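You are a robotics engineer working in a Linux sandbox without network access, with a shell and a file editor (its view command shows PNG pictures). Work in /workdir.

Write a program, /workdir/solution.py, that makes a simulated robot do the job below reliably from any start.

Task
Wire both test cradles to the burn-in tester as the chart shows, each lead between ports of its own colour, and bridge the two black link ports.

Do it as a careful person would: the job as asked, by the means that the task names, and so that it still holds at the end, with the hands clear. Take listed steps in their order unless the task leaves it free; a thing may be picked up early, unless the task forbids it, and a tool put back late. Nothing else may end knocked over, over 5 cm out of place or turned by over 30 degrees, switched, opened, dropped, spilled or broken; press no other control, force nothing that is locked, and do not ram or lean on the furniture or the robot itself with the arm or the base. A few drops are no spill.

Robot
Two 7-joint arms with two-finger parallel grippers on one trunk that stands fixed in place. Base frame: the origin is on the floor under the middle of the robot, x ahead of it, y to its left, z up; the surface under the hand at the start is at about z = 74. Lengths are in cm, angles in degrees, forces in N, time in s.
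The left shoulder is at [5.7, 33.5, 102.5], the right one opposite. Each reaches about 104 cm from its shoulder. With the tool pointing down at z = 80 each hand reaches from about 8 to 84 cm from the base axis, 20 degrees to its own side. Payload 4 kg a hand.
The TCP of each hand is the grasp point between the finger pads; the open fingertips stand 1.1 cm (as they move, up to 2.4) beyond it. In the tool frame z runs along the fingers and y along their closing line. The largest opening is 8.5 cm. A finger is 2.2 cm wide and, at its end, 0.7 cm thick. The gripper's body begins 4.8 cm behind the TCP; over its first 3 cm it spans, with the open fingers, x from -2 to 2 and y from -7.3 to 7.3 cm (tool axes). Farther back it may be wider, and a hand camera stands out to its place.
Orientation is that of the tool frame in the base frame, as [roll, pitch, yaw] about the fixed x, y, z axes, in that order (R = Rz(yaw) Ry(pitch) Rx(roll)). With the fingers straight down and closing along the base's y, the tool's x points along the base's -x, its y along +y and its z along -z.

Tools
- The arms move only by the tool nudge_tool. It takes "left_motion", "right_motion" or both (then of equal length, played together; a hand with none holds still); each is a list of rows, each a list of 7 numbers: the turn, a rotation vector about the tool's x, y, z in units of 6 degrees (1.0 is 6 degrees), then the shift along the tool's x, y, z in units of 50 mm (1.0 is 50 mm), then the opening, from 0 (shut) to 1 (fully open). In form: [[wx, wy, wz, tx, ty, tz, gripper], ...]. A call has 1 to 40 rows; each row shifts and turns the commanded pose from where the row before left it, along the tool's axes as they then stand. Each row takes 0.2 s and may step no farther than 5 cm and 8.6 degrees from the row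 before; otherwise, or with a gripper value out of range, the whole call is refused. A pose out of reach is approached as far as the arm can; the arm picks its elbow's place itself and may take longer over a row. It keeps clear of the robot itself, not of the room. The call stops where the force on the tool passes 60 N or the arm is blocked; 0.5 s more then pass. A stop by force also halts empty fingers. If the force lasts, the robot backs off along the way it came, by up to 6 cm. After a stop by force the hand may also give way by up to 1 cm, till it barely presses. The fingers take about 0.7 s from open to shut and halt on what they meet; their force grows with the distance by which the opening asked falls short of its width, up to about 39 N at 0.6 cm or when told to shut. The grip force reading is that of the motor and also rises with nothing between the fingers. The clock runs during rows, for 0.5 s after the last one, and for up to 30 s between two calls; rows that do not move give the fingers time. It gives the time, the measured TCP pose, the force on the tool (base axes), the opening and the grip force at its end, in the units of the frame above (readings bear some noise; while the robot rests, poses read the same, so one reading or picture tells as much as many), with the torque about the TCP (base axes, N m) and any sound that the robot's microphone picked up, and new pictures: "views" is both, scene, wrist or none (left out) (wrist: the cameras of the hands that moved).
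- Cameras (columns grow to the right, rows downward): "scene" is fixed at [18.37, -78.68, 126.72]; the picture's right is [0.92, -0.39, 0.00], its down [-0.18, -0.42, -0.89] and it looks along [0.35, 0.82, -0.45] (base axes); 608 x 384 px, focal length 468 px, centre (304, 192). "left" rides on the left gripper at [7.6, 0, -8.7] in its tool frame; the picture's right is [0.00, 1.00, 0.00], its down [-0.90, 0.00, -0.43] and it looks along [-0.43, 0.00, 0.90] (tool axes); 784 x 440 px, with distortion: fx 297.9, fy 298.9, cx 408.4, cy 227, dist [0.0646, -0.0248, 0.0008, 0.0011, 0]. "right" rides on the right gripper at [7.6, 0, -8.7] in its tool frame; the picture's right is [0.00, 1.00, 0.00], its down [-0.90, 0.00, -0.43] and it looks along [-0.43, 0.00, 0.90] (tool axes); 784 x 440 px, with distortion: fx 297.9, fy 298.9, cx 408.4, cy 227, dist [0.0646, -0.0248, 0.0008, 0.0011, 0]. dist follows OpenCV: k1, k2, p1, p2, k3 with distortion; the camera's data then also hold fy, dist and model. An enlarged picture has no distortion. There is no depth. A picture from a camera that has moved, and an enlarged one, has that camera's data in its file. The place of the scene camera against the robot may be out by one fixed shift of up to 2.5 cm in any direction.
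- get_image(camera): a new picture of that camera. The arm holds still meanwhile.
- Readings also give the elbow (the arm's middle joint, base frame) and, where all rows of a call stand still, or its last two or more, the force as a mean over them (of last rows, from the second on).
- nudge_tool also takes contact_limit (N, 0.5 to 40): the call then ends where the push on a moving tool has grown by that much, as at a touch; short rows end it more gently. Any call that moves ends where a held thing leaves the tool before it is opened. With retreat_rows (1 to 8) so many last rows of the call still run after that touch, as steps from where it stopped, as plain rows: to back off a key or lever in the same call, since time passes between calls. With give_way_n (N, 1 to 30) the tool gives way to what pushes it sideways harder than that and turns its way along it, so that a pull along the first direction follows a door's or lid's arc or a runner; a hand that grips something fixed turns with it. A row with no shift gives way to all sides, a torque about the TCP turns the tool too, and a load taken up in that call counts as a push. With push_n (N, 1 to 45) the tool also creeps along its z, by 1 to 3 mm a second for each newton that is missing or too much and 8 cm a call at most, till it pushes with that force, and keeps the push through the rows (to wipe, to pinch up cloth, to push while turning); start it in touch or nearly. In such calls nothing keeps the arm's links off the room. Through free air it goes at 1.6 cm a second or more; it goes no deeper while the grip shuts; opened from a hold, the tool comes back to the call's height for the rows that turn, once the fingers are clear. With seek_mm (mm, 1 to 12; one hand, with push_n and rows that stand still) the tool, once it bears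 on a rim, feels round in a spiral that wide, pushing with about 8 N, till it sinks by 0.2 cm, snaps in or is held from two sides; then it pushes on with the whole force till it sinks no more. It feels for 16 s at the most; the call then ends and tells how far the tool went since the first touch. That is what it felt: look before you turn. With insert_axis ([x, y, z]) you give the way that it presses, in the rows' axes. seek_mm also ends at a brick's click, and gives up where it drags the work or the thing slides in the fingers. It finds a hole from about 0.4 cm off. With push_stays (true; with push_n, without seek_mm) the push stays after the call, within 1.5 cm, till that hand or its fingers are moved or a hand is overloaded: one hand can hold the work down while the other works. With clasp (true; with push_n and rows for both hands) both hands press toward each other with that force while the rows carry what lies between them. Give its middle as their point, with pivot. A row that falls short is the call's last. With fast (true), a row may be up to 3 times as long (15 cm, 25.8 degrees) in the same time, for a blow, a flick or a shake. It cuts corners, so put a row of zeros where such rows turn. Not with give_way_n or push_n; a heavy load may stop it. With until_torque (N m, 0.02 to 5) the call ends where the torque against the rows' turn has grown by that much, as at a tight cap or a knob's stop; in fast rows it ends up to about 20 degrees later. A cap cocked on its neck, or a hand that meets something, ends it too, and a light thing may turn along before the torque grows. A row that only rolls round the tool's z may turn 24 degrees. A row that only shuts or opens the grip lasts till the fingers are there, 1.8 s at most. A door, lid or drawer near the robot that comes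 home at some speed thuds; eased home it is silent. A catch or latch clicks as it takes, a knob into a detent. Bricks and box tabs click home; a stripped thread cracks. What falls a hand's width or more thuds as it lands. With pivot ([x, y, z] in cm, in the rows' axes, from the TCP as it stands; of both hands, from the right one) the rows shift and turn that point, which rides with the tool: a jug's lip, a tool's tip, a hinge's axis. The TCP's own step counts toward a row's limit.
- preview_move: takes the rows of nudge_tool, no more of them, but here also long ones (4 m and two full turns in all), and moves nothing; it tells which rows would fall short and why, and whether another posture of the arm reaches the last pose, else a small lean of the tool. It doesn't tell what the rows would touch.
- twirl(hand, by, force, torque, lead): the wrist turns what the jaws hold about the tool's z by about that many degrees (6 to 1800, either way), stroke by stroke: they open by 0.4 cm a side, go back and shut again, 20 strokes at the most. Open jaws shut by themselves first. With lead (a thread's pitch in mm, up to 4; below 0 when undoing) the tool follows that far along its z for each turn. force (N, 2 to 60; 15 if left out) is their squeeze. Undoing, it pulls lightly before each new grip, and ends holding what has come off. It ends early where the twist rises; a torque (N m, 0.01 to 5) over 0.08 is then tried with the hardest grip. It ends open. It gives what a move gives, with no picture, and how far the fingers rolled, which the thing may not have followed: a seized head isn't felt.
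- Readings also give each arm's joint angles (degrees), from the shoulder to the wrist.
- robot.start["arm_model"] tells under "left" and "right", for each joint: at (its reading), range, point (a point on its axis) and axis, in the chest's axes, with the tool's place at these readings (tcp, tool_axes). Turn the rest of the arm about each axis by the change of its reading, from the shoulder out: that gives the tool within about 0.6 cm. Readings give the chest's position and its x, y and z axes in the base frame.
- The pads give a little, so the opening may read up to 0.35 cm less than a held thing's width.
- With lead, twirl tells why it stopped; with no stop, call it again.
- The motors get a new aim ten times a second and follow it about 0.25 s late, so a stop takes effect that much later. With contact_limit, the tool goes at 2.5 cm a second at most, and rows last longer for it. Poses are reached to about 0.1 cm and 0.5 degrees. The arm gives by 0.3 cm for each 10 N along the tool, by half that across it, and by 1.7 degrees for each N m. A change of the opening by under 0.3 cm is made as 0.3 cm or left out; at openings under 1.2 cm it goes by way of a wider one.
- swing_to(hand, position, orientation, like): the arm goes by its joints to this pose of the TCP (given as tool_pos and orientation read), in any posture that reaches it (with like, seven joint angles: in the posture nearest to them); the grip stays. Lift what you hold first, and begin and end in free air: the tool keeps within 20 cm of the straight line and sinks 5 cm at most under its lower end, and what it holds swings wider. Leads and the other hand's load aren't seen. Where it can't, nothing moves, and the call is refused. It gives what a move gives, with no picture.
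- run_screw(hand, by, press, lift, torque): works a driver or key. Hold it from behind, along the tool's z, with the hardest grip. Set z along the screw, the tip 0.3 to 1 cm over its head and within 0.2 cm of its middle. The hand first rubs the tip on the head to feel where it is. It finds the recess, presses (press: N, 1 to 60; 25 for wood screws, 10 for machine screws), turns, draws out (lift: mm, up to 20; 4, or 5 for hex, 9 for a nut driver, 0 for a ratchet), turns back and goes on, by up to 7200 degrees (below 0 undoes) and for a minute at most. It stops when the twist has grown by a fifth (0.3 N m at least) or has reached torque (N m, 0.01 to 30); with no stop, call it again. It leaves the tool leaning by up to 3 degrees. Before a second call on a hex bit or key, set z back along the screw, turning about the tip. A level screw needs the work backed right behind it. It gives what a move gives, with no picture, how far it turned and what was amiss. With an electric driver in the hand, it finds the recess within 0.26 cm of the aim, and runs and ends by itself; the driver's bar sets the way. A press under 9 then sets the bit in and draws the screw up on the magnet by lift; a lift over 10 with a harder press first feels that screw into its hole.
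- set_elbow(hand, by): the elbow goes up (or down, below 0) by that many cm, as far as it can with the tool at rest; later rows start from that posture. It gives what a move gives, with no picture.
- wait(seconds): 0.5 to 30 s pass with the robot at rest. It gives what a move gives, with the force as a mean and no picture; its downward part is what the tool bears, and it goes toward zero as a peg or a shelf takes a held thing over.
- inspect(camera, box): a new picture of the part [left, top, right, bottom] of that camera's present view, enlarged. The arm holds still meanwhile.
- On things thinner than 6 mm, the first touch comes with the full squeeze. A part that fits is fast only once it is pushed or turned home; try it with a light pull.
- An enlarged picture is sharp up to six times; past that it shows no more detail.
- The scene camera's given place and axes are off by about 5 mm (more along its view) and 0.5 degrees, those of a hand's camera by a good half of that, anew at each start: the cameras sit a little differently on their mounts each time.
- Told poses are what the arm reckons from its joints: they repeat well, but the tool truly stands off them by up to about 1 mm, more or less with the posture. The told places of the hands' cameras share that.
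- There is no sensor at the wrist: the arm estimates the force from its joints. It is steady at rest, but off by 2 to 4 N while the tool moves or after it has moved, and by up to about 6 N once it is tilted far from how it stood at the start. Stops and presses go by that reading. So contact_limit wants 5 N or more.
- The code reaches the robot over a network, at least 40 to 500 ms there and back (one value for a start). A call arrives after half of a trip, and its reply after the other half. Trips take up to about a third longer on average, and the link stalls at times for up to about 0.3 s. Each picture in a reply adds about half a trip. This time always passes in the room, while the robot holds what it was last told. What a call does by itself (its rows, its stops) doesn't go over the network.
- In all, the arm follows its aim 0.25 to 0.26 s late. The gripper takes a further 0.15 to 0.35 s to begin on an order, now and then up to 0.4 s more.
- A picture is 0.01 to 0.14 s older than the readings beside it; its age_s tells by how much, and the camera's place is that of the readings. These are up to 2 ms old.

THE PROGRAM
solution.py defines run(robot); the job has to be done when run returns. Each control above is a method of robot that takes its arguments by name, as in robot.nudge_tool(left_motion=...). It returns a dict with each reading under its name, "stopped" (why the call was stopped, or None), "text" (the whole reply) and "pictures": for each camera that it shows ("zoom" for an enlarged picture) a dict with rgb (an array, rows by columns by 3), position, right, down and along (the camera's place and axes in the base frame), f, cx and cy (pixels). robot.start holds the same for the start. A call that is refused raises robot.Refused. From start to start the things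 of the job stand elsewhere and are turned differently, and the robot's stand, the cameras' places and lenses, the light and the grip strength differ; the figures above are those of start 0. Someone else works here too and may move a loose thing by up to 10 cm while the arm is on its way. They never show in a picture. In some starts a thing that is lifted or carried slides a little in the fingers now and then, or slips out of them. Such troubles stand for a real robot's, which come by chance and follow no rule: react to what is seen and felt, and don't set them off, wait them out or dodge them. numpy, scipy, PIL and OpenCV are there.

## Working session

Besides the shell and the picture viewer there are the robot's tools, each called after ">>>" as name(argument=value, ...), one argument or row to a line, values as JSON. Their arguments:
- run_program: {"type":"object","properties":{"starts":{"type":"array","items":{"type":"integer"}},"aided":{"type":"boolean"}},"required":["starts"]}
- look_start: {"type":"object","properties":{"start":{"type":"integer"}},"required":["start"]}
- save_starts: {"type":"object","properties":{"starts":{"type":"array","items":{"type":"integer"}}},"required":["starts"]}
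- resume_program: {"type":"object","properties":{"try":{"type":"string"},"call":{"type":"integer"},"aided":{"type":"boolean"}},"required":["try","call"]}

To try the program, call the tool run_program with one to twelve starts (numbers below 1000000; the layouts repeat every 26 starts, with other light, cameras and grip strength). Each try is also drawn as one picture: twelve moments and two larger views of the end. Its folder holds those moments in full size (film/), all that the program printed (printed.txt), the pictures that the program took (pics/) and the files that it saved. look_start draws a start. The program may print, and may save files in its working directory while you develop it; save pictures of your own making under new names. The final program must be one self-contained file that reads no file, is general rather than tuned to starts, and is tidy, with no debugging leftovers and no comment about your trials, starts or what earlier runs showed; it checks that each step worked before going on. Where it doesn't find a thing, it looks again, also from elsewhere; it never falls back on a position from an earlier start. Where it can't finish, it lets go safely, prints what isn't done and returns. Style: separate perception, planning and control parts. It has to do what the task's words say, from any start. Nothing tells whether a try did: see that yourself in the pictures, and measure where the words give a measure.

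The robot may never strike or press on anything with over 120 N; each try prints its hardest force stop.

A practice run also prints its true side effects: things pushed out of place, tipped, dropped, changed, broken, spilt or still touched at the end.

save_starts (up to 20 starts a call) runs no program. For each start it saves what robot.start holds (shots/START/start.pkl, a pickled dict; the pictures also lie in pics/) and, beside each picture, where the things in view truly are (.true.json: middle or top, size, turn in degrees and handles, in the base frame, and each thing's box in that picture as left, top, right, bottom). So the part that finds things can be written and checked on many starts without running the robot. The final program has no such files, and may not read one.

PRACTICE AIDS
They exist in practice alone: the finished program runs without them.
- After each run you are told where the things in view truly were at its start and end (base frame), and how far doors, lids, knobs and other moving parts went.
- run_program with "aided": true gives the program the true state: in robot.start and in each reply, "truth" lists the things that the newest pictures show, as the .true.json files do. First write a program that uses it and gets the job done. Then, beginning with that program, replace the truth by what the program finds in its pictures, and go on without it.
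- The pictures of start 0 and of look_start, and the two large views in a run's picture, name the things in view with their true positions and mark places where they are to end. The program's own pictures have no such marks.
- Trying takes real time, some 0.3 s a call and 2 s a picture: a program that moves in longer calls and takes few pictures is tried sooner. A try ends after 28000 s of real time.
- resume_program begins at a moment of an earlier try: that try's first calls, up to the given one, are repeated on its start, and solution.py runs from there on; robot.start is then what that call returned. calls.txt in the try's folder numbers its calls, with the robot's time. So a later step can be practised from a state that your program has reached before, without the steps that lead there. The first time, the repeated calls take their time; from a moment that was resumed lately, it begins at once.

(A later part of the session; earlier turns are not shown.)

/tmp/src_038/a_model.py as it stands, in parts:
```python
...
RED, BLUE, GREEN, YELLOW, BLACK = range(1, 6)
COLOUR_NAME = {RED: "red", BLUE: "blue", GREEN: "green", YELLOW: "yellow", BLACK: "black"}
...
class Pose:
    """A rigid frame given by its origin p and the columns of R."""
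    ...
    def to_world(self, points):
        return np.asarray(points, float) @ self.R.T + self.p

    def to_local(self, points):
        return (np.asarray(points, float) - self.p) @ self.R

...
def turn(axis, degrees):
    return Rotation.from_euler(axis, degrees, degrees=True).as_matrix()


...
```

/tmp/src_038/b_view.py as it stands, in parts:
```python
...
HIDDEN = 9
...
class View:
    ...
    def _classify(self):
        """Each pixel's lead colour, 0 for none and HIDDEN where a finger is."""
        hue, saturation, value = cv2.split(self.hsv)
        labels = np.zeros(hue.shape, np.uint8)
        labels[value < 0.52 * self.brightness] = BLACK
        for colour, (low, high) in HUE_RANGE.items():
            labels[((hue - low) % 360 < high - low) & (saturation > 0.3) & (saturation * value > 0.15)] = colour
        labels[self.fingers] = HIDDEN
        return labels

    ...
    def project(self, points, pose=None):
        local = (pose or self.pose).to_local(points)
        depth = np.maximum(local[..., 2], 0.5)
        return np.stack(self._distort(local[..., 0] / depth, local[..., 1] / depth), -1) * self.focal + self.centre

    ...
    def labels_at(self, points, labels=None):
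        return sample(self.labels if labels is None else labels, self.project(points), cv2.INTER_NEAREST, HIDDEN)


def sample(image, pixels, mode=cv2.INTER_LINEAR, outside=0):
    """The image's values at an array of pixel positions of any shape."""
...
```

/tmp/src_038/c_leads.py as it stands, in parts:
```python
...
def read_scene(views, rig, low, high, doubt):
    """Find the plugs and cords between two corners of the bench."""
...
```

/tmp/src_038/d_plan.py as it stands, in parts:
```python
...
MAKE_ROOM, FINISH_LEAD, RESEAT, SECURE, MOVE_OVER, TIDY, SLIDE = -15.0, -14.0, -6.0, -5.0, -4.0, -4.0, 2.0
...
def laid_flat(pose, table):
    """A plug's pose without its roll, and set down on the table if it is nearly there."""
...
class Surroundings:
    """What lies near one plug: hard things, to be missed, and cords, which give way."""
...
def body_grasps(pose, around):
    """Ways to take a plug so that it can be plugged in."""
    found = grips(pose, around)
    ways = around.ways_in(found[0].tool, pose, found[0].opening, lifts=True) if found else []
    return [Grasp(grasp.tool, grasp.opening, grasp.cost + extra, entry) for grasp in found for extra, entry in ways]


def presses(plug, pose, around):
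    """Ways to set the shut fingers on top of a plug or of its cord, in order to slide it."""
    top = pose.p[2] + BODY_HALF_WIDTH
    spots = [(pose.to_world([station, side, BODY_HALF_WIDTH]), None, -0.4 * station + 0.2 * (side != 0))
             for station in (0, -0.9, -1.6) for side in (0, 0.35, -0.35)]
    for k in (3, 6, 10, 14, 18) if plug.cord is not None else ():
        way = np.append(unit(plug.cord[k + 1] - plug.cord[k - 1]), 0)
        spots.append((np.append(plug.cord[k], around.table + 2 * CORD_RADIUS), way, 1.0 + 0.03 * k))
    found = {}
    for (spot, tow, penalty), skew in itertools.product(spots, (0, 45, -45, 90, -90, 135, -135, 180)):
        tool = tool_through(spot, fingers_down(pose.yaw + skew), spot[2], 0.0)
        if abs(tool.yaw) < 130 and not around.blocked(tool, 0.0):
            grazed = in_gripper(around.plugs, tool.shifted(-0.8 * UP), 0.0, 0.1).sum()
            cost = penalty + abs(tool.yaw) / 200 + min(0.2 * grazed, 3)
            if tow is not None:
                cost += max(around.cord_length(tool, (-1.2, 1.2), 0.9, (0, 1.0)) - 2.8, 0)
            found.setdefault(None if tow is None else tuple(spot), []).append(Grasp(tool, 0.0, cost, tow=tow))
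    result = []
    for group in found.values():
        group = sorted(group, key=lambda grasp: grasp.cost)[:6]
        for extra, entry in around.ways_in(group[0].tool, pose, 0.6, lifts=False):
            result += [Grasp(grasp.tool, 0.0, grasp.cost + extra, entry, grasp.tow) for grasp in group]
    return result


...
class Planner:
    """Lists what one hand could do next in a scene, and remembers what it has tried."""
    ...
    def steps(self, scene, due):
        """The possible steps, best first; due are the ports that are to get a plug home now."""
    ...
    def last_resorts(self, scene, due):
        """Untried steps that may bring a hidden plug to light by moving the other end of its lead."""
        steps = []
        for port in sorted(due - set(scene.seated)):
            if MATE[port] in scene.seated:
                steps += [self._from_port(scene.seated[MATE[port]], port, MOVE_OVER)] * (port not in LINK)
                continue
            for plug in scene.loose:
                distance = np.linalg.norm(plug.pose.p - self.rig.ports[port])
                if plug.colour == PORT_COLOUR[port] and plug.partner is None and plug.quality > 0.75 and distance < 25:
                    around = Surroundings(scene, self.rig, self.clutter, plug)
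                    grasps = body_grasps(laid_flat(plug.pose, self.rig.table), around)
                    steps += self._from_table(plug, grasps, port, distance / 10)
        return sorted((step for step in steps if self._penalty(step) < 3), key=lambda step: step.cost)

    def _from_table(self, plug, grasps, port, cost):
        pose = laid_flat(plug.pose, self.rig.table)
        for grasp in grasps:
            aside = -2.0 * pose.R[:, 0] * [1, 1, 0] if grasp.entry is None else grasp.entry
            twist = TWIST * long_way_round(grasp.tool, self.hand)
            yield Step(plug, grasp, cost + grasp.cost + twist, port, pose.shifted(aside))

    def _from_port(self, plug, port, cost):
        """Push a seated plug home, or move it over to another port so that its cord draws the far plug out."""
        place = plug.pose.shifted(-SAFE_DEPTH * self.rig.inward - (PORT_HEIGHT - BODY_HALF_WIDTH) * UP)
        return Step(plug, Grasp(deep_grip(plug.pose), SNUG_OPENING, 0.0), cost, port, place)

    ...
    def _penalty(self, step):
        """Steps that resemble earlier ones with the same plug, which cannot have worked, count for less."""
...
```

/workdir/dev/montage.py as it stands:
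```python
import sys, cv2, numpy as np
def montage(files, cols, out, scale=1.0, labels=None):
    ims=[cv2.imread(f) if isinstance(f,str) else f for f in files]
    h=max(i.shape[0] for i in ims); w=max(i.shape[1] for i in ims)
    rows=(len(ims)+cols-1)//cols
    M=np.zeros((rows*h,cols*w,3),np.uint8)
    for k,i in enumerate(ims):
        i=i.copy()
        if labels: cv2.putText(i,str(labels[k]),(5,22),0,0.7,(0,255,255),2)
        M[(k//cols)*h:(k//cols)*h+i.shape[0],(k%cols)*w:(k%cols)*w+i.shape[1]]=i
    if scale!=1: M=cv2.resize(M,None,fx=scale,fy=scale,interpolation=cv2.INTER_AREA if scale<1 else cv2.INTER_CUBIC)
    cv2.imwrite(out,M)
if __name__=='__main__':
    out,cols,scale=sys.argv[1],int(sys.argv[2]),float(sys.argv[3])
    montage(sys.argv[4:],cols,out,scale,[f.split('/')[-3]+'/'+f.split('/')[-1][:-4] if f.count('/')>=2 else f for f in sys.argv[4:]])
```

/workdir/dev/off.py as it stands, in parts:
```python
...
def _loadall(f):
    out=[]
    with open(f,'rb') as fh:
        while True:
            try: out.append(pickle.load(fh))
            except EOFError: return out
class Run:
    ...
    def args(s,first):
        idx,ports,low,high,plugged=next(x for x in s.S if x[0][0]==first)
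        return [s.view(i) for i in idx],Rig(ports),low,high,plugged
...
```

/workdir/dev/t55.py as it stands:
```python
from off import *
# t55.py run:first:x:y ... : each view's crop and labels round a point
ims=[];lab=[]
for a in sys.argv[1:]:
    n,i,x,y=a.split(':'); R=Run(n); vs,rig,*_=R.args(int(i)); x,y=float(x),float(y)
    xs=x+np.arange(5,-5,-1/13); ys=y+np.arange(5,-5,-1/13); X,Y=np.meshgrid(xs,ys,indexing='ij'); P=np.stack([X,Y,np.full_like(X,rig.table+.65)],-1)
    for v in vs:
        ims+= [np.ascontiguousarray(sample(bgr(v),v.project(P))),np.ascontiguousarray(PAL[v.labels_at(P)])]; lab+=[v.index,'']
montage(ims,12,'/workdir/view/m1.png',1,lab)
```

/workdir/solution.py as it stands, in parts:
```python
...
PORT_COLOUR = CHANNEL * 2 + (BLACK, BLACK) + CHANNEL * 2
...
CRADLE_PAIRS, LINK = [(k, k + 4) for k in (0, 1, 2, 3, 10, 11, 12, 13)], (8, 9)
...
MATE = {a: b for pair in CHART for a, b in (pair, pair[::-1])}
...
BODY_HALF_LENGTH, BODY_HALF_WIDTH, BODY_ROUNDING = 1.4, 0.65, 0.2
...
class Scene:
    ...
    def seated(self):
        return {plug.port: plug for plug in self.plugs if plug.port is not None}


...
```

```bash
cd /workdir/dev; cat > t56.py <<'E'
from off import *
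import re, multiprocessing as mp
def one(d):
    n=d.split('/')[-1]; R=Run(n); out=[]; seen=set()
    for l in open(d+'/log.txt'):
        if not l.startswith('SCENE'): continue
        f=int(l.split()[1])
        for m in re.finditer(r'bla\((.*?),(.*?),(.*?)\|(.*?) q([\d.]+)',l):
            x,y,z,yaw,q=map(float,m.groups()); hand=next(s for s in R.S if s[0][0]==f)[2][1]>-25
            key=(round(x/2),round(y/2),round(yaw/20),hand)
            if q<0.88 or key in seen or len(seen)>7: continue
            seen.add(key); pose=Pose([x,y,74+z],turn('z',yaw))
            for v in R.args(f)[0]:
                top=pose.to_world([[a,b,0.6] for a in(-.8,0,.8) for b in(-.25,0,.25)])
                if (v.labels_at(top)==HIDDEN).any(): continue
                val=sample(v.hsv[...,2],v.project(top)); ring=pose.to_world([[a,b,-0.6] for a in(-2,0,2) for b in(-2.2,2.2)])
                out.append((n,f,v.index,np.sort(val)[-3]/v.brightness,np.median(sample(v.hsv[...,2],v.project(ring)))/v.brightness,v.focal[0]/v.pose.to_local(pose.p)[2]))
    return out
with mp.Pool(2) as p: res=sum(p.map(one,sorted(glob.glob('/workdir/runs/03[78]*'))),[])
A=np.array([r[3:] for r in res]); print(len(A))
q=[1,10,50,80,90,95,99,100]
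print('top',np.percentile(A[:,0],q)); print('table',np.percentile(A[:,1],q)); print('ratio',np.percentile(A[:,0]/A[:,1],q)); print('scale',np.percentile(A[:,2],q))
import collections
c=collections.defaultdict(list)
for r in res: c[r[0]].append(r[3])
print({k[-3:]:round(float(np.percentile(v,90)),2) for k,v in c.items()})
E
time OMP_NUM_THREADS=1 python t56.py
```

```text
702
top [0.26 0.28 0.33 0.39 0.46 0.51 0.73 1.6 ]
table [0.59 0.82 0.96 1.06 1.11 1.19 1.27 1.34]
ratio [0.29 0.32 0.35 0.39 0.44 0.5  0.77 1.43]
scale [ 8.35  8.66  9.93 10.69 10.93 11.08 11.36 12.24]
{'169': 0.45, '172': 0.38, '178': 0.51, '179': 0.4, '188': 0.49, '189': 0.38, '192': 0.43, '206': 0.43, '212': 0.38, '213': 0.53, '220': 0.51, '248': 0.4, '182': 0.62, '184': 0.51, '185': 0.36, '191': 0.39, '216': 0.43, '217': 0.43, '230': 0.38, '239': 0.47, '246': 0.4, '265': 0.52, '274': 0.42, '300': 0.43}
real	0m31.650s
user	0m37.460s
sys	0m2.338s
```

```bash
cd /workdir; python - <<'E'
p='/workdir/src/b_view.py'; s=open(p).read()
s=s.replace('''        """Each pixel's lead colour, 0 for none and HIDDEN where a finger is."""
        hue, saturation, value = cv2.split(self.hsv)
        labels = np.zeros(hue.shape, np.uint8)
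        labels[value < 0.52 * self.brightness] = BLACK
''','''        """Each pixel's lead colour, 0 for none and HIDDEN where a finger is. A sheen between dark edges is black."""
        hue, saturation, value = cv2.split(self.hsv)
        labels = np.zeros(hue.shape, np.uint8)
        darkest = cv2.morphologyEx(value, cv2.MORPH_OPEN, np.ones((11, 11), np.uint8))
        labels[(darkest < 0.52 * self.brightness) & (value < 0.7 * self.brightness)] = BLACK
''')
open(p,'w').write(s)
E
cd dev; python t55.py 038_start191:284:58.6:10 038_start191:290:58.6:10 038_start191:296:58.6:10  038_start274:281:58.6:7.3 038_start274:287:58.6:7.3; cat t26.py; python t26.py 038_start191:284 038_start191:290 038_start191:296 038_start274:281 038_start274:287 038_start274:272 | cut -c1-250
```

```text
from off import *
# t26.py run:first ... : read the scene anew
import off
if os.environ.get("L"): off.LOG=lambda *a: print("    ",*[round(float(x),1) if isinstance(x,(float,np.floating)) else x for x in a])
for a in sys.argv[1:]:
    n,i=a.split(':'); args=Run(n).args(int(i)); t=time.time(); sc=read_scene(*args); rig=args[1]
    print(a,round(time.time()-t,1),' '.join('%s(%.1f,%.1f,%.1f|%d q%.2f%s%s)'%(COLOUR_NAME[p.colour][:3],*(p.pose.p-[0,0,74]),p.pose.yaw,p.quality,' single' if p.partner is None else '' if p.anchor is None else ' @%d'%p.anchor,' 2nd' if getattr(p,'second',0) else '') for p in sc.loose))
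038_start191:284 16.2 bla(58.6,10.0,0.6|-52 q0.94 @8)
038_start191:290 17.0 gre(53.2,-7.0,0.9|123 q0.51 single) bla(58.6,10.1,0.6|-51 q0.99 @8)
038_start191:296 19.0 bla(58.6,10.1,0.6|-50 q0.87 @8)
038_start274:281 17.8 bla(58.6,7.4,0.7|-60 q0.98 @8)
038_start274:287 22.6 bla(58.6,7.4,0.7|-60 q0.95 @8)
038_start274:272 19.2 gre(59.3,-24.4,0.8|-61 q0.99 @12) bla(58.6,7.3,0.7|-60 q0.91 @8)
```

View /workdir/view/m1.png

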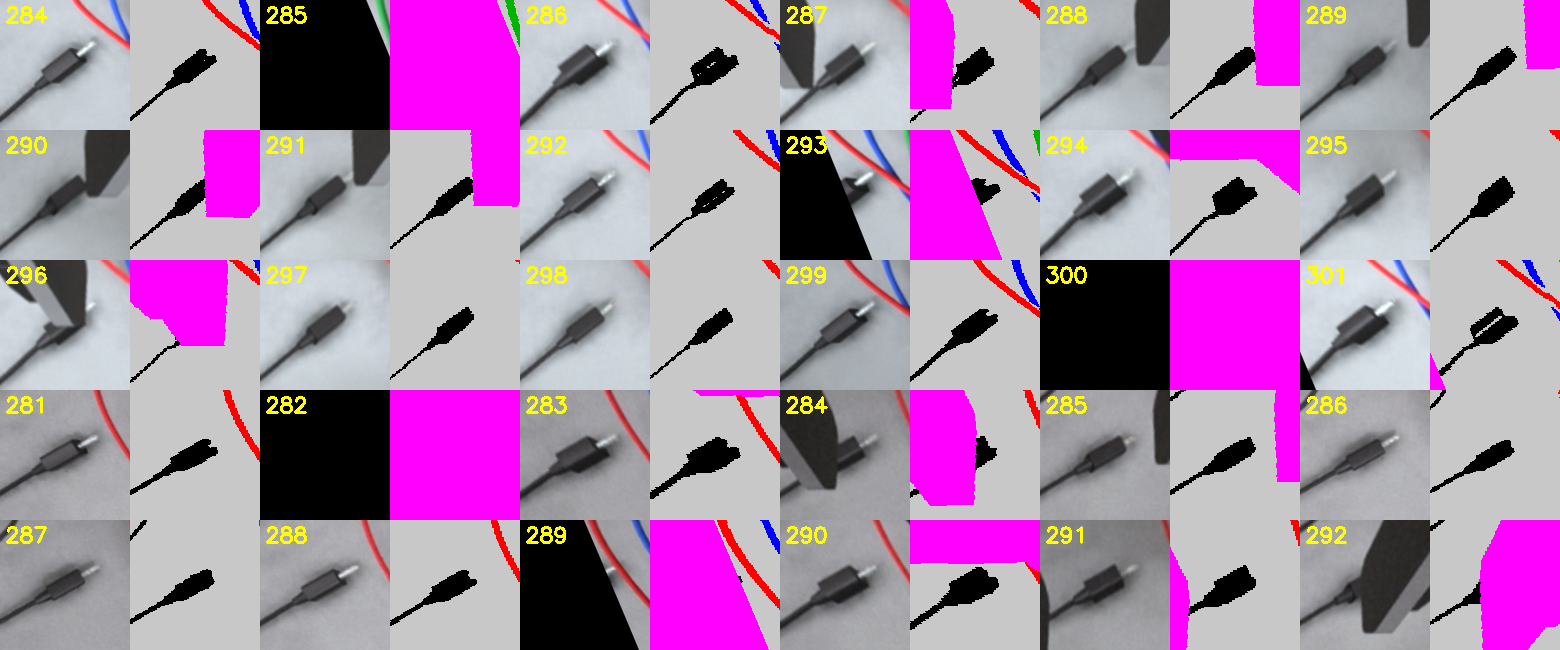

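```bash
cd /workdir/dev; cat > t57.py <<'E'
from off import *
import re, random, multiprocessing as mp
jobs=[]
for d in sorted(glob.glob('/workdir/runs/03[78]*')):
    if '213' in d: continue
    L=[l for l in open(d+'/log.txt') if l.startswith('SCENE')]; random.seed(d)
    for l in random.sample(L[:-3],2)+[L[-3]]: jobs.append((d.split('/')[-1],l))
def one(j):
    n,l=j; f=int(l.split()[1]); a=Run(n).args(f); t=time.time(); sc=read_scene(*a); t=time.time()-t
    old=[(m[1],float(m[2]),float(m[3]),float(m[6])) for m in re.finditer(r'(\w{3})\((.*?),(.*?),(.*?)\|(.*?) q([\d.]+)',l)]
    new=[(COLOUR_NAME[p.colour][:3],*np.round(p.pose.p[:2],1).tolist(),round(float(p.quality),2)) for p in sc.loose]
    same=lambda a,b:a[0]==b[0] and np.hypot(a[1]-b[1],a[2]-b[2])<0.35
    return n[4:],f,len(old),[o for o in old if not any(same(o,k) for k in new)],[k for k in new if not any(same(o,k) for o in old)],t,float(l.split()[3])
with mp.Pool(2) as p: res=p.map(one,jobs,1)
print(len(res),sum(r[2] for r in res),'cpu',np.mean([r[5] for r in res]))
for r in res:
    if r[3] or r[4]: print(r[0],r[1],'lost',r[3],'gained',r[4])
E
time OMP_NUM_THREADS=1 python t57.py
```

```text
Still running in the background as job /tmp/bash_jobs.1000/a9401199b232 (pid 11480).
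```

```bash
cat /tmp/bash_jobs.1000/a9401199b232/stdout /tmp/bash_jobs.1000/a9401199b232/stderr
```

```text
69 384 cpu 17.10128134575443
start172 131 lost [] gained [('bla', 55.0, -2.3, 0.82)]
start191 230 lost [] gained [('bla', 58.0, 11.1, 0.95)]
start274 287 lost [] gained [('bla', 58.6, 7.4, 0.95)]

real	10m6.197s
user	15m26.591s
sys	0m20.071s
```

```bash
cd /workdir; rm -rf /tmp/src_039; cp -r src /tmp/src_039; dev/build.sh final; wc -l solution.py; awk 'length>120 {print FILENAME": "FNR}' solution.py; python -m pyflakes solution.py 2>&1 | head; grep -nE 'LOG|open\(|pickle|truth|_n\[|import ' solution.py; python - <<'E'
import ast,re,collections
s=open('/workdir/solution.py').read(); t=ast.parse(s)
names=collections.Counter(re.findall(r'[A-Za-z_]\w*',s))
defs=set()
for n in ast.walk(t):
    if isinstance(n,(ast.FunctionDef,ast.ClassDef)): defs.add(n.name)
for n in t.body:
    if isinstance(n,ast.Assign):
        for x in ast.walk(n.targets[0]):
            if isinstance(x,ast.Name): defs.add(x.id)
print('once:',[d for d in defs if names[d]<2])
for f in ast.walk(t):
    if isinstance(f,ast.FunctionDef):
        st={x.id for x in ast.walk(f) if isinstance(x,ast.Name) and isinstance(x.ctx,ast.Store)}|{a.arg for a in f.args.args}
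        ld={x.id for x in ast.walk(f) if isinstance(x,ast.Name) and isinstance(x.ctx,ast.Load)}
        u=st-ld-{'_','self'}
        if u: print(f.name,u)
E
ls runs/038_start239; head -c 600 runs/038_start239/calls.txt; sed -n '175,245p' src/b_view.py
```

```text
1817 solution.py
python3.13: No module named pyflakes
11:import contextlib
12:import itertools
13:from dataclasses import dataclass, field
15:import cv2
16:import numpy as np
17:from scipy import ndimage
18:from scipy.optimize import least_squares
19:from scipy.spatial import cKDTree
20:from scipy.spatial.transform import Rotation
once: ['__matmul__']
presses {'top'}
check {'home'}
calls.txt
film
film.png
log.txt
pics
plans.pkl
printed.txt
scenes.pkl
solution.py
views.pkl
1 2.2 s nudge_tool
2 4.2 s nudge_tool
3 7.7 s nudge_tool
4 7.8 s get_image
5 10.8 s nudge_tool
6 11.0 s get_image
7 13.8 s nudge_tool
8 13.9 s get_image
9 17.6 s nudge_tool
10 17.7 s get_image
11 20.1 s nudge_tool
12 20.3 s get_image
13 23.3 s nudge_tool
14 23.5 s get_image
15 25.7 s nudge_tool
16 25.9 s get_image
17 27.7 s nudge_tool
18 27.9 s get_image
19 29.7 s nudge_tool
20 29.9 s get_image
21 34.4 s nudge_tool
22 34.6 s get_image
23 36.6 s nudge_tool
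24 36.8 s get_image
25 38.8 s nudge_tool
26 38.9 s get_image
27 41.0 s nudge_tool
28 41.1 s get_image
29 43.1 s nudge_tool
30 43.3 s get_ima
    The panel is rectified and matched with the port's pattern out to the
    given radius; in the weakest colour channel all ports look alike.
    """
    step = radius / 30
    ticks = step * np.arange(-30 - round(search / step), 31 + round(search / step))
    pixels = view.project(guess.to_world(np.stack(np.broadcast_arrays(0.0, ticks[None], ticks[:, None]), -1)))
    patch = sample(view.rgb.min(2), pixels)
    r = step * np.hypot(*np.mgrid[-30:31, -30:31])
    pattern = np.select([r < HOLE_RADIUS, r < RING_RADIUS, r < DISC_RADIUS], [0.25, 0.8, 0.27], 1.0)
    match = cv2.matchTemplate(patch, cv2.GaussianBlur(pattern.astype(np.float32), (0, 0), 0.04 / step),
                              cv2.TM_CCOEFF_NORMED)
    row, col = np.unravel_index(match.argmax(), match.shape)
    if match[row, col] < 0.6 or not (0 < row < len(match) - 1 and 0 < col < len(match) - 1):
        return None
    offset = [ticks[30 + i] + step * (c - a) / (2 * (2 * b - a - c) + 1e-9)
              for i, (a, b, c) in ((col, match[row, col - 1:col + 2]), (row, match[row - 1:row + 2, col]))]
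    return view.project(guess.to_world([0.0, *offset]))


def sight_ports(view, rig, search):
    """The numbers and pixels of the empty ports that this view shows well."""
    corners = 1.6 * np.array([(0, a, b) for a in (-1, 0, 1) for b in (-1, 0, 1)])
    found = {k: locate_port(view, rig.port_pose(k), 1.25, search) for k in range(len(rig.ports))
             if (view.labels_at(rig.port_pose(k).to_world(corners)) != HIDDEN).all()
             and unit(rig.ports[k] - view.pose.p) @ rig.inward > 0.45}
    ports = [k for k in found if found[k] is not None]
    return ports, np.array([found[k] for k in ports]).reshape(-1, 2)


def calibrate(views, rig):
    """Fit the camera's mounting error and the ports to pictures from several sides.

    Returns the error, the port map in this arm's own reckoning and the number
    of sightings of each port that agree with the fit.
    """
    frame, offsets = rig.frame, rig.frame.to_local(rig.ports)[:, 1]
    nominal = np.column_stack([np.zeros(len(offsets)), offsets, np.full(len(offsets), PORT_HEIGHT)])
    spread = np.concatenate([[0.3] * 3 + [0.4] * 3, [1, 1, 0.02, 0.05, 0.01, 1], [0.02, 0.3, 0.02] * len(offsets)])
    expected = np.zeros(len(spread))
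    expected[8] = NOMINAL_TABLE - rig.table

    def ports_of(x):
        return frame.nudged(x[6:12]).to_world(nominal + x[12:].reshape(-1, 3))

    def misses(x):
        ports = ports_of(x)
        return [view.project(ports[seen], view.told.nudged(x[:6])) - pixels
                for view, (seen, pixels) in zip(views, sightings)]

    def residuals(x):
        pitches = np.diff(offsets + x[13::3])[abs(np.diff(offsets) + PORT_PITCH) < 0.5] + PORT_PITCH
        return np.concatenate([soften(miss.ravel() / 0.8) for miss in misses(x)]
                              + [(x - expected) / spread, pitches / 0.02])

    best = expected
    for search in (1.4, 0.6):
        sightings = [sight_ports(view, rig, search) for view in views]
        best = least_squares(residuals, best, x_scale=spread, max_nfev=15).x
        rig = Rig(ports_of(best))
        for view in views:
            view.pose = view.told.nudged(best[:6])
    support = np.zeros(len(offsets), int)
    for (seen, _), miss in zip(sightings, misses(best)):
        support[seen] += np.linalg.norm(miss, axis=1) < 2.5
    return best[:6], rig, support
```

```bash
cd /workdir; python - <<'E'
p='/workdir/src/d_plan.py'; s=open(p).read()
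s=s.replace('''in order to slide it."""
    top = pose.p[2] + BODY_HALF_WIDTH
''','''in order to slide it."""
''')
old=s[s.index("        for port in sorted(due - set(scene.seated)):"):s.index("        return sorted((step for step in steps if self._penalty(step) < 3)")]
new='''        for port in sorted(due - set(scene.seated)):
            if MATE[port] not in scene.seated:
                for plug in lone:
                    distance = np.linalg.norm(plug.pose.p - self.rig.ports[port])
                    if plug.colour == PORT_COLOUR[port] and distance < 25:
                        around = Surroundings(scene, self.rig, self.clutter, plug)
                        grasps = body_grasps(laid_flat(plug.pose, self.rig.table), around)
                        steps += self._from_table(plug, grasps, port, distance / 10)
            elif port not in LINK:
                steps.append(self._from_port(scene.seated[MATE[port]], port, MOVE_OVER))
'''
s=s.replace("        steps = []\n"+old,"        steps, lone = [], [plug for plug in scene.loose if plug.partner is None and plug.quality > 0.75]\n"+new)
open(p,'w').write(s)
E
diff /tmp/src_039/d_plan.py src/d_plan.py; cd dev; cat > t58.py <<'E'
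from off import *
from off import _loadall
n='037_start248'; R=Run(n)
for i in (9,69,359):
    a=R.args(i); sc=read_scene(*a); _,cl,due,hand=next(p for p in _loadall(f'/workdir/runs/{n}/plans.pkl') if p[0]==i+6)
    P=Planner(a[1],cl,hand); print(len(P.steps(sc,due)),len(P.last_resorts(sc,due)))
    for p in sc.loose: p.partner=None
    print('lone',len(P.last_resorts(sc,due)))
    sc.plugs=[p for p in sc.plugs if p.port!=3]; print('mate',[(s.plug.port,s.port) for s in P.last_resorts(sc,due|{3}) if s.plug.port is not None])
E
python t58.py; cd ..; dev/build.sh final; awk 'length>120 {print FILENAME": "FNR}' solution.py; rm -rf /tmp/src_039; cp -r src /tmp/src_039; cp solution.py /tmp/final_039.py; ls runs/038_start239/film
```

```text
255d254
<     top = pose.p[2] + BODY_HALF_WIDTH
485c484
<         steps = []
---
>         steps, lone = [], [plug for plug in scene.loose if plug.partner is None and plug.quality > 0.75]
487,495c486,494
<             if MATE[port] in scene.seated:
<                 steps += [self._from_port(scene.seated[MATE[port]], port, MOVE_OVER)] * (port not in LINK)
<                 continue
<             for plug in scene.loose:
<                 distance = np.linalg.norm(plug.pose.p - self.rig.ports[port])
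<                 if plug.colour == PORT_COLOUR[port] and plug.partner is None and plug.quality > 0.75 and distance < 25:
<                     around = Surroundings(scene, self.rig, self.clutter, plug)
<                     grasps = body_grasps(laid_flat(plug.pose, self.rig.table), around)
<                     steps += self._from_table(plug, grasps, port, distance / 10)
---
>             if MATE[port] not in scene.seated:
>                 for plug in lone:
>                     distance = np.linalg.norm(plug.pose.p - self.rig.ports[port])
>                     if plug.colour == PORT_COLOUR[port] and distance < 25:
>                         around = Surroundings(scene, self.rig, self.clutter, plug)
>                         grasps = body_grasps(laid_flat(plug.pose, self.rig.table), around)
>                         steps += self._from_table(plug, grasps, port, distance / 10)
>             elif port not in LINK:
>                 steps.append(self._from_port(scene.seated[MATE[port]], port, MOVE_OVER))
2944 0
lone 1496
mate []
1532 0
lone 920
mate [(7, 3)]
0 0
lone 0
mate [(7, 3)]
00_0s.png
01_41s.png
02_98s.png
03_170s.png
04_256s.png
05_369s.png
06_527s.png
07_727s.png
08_944s.png
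09_1181s.png
10_1390s.png
11_1602s.png
```

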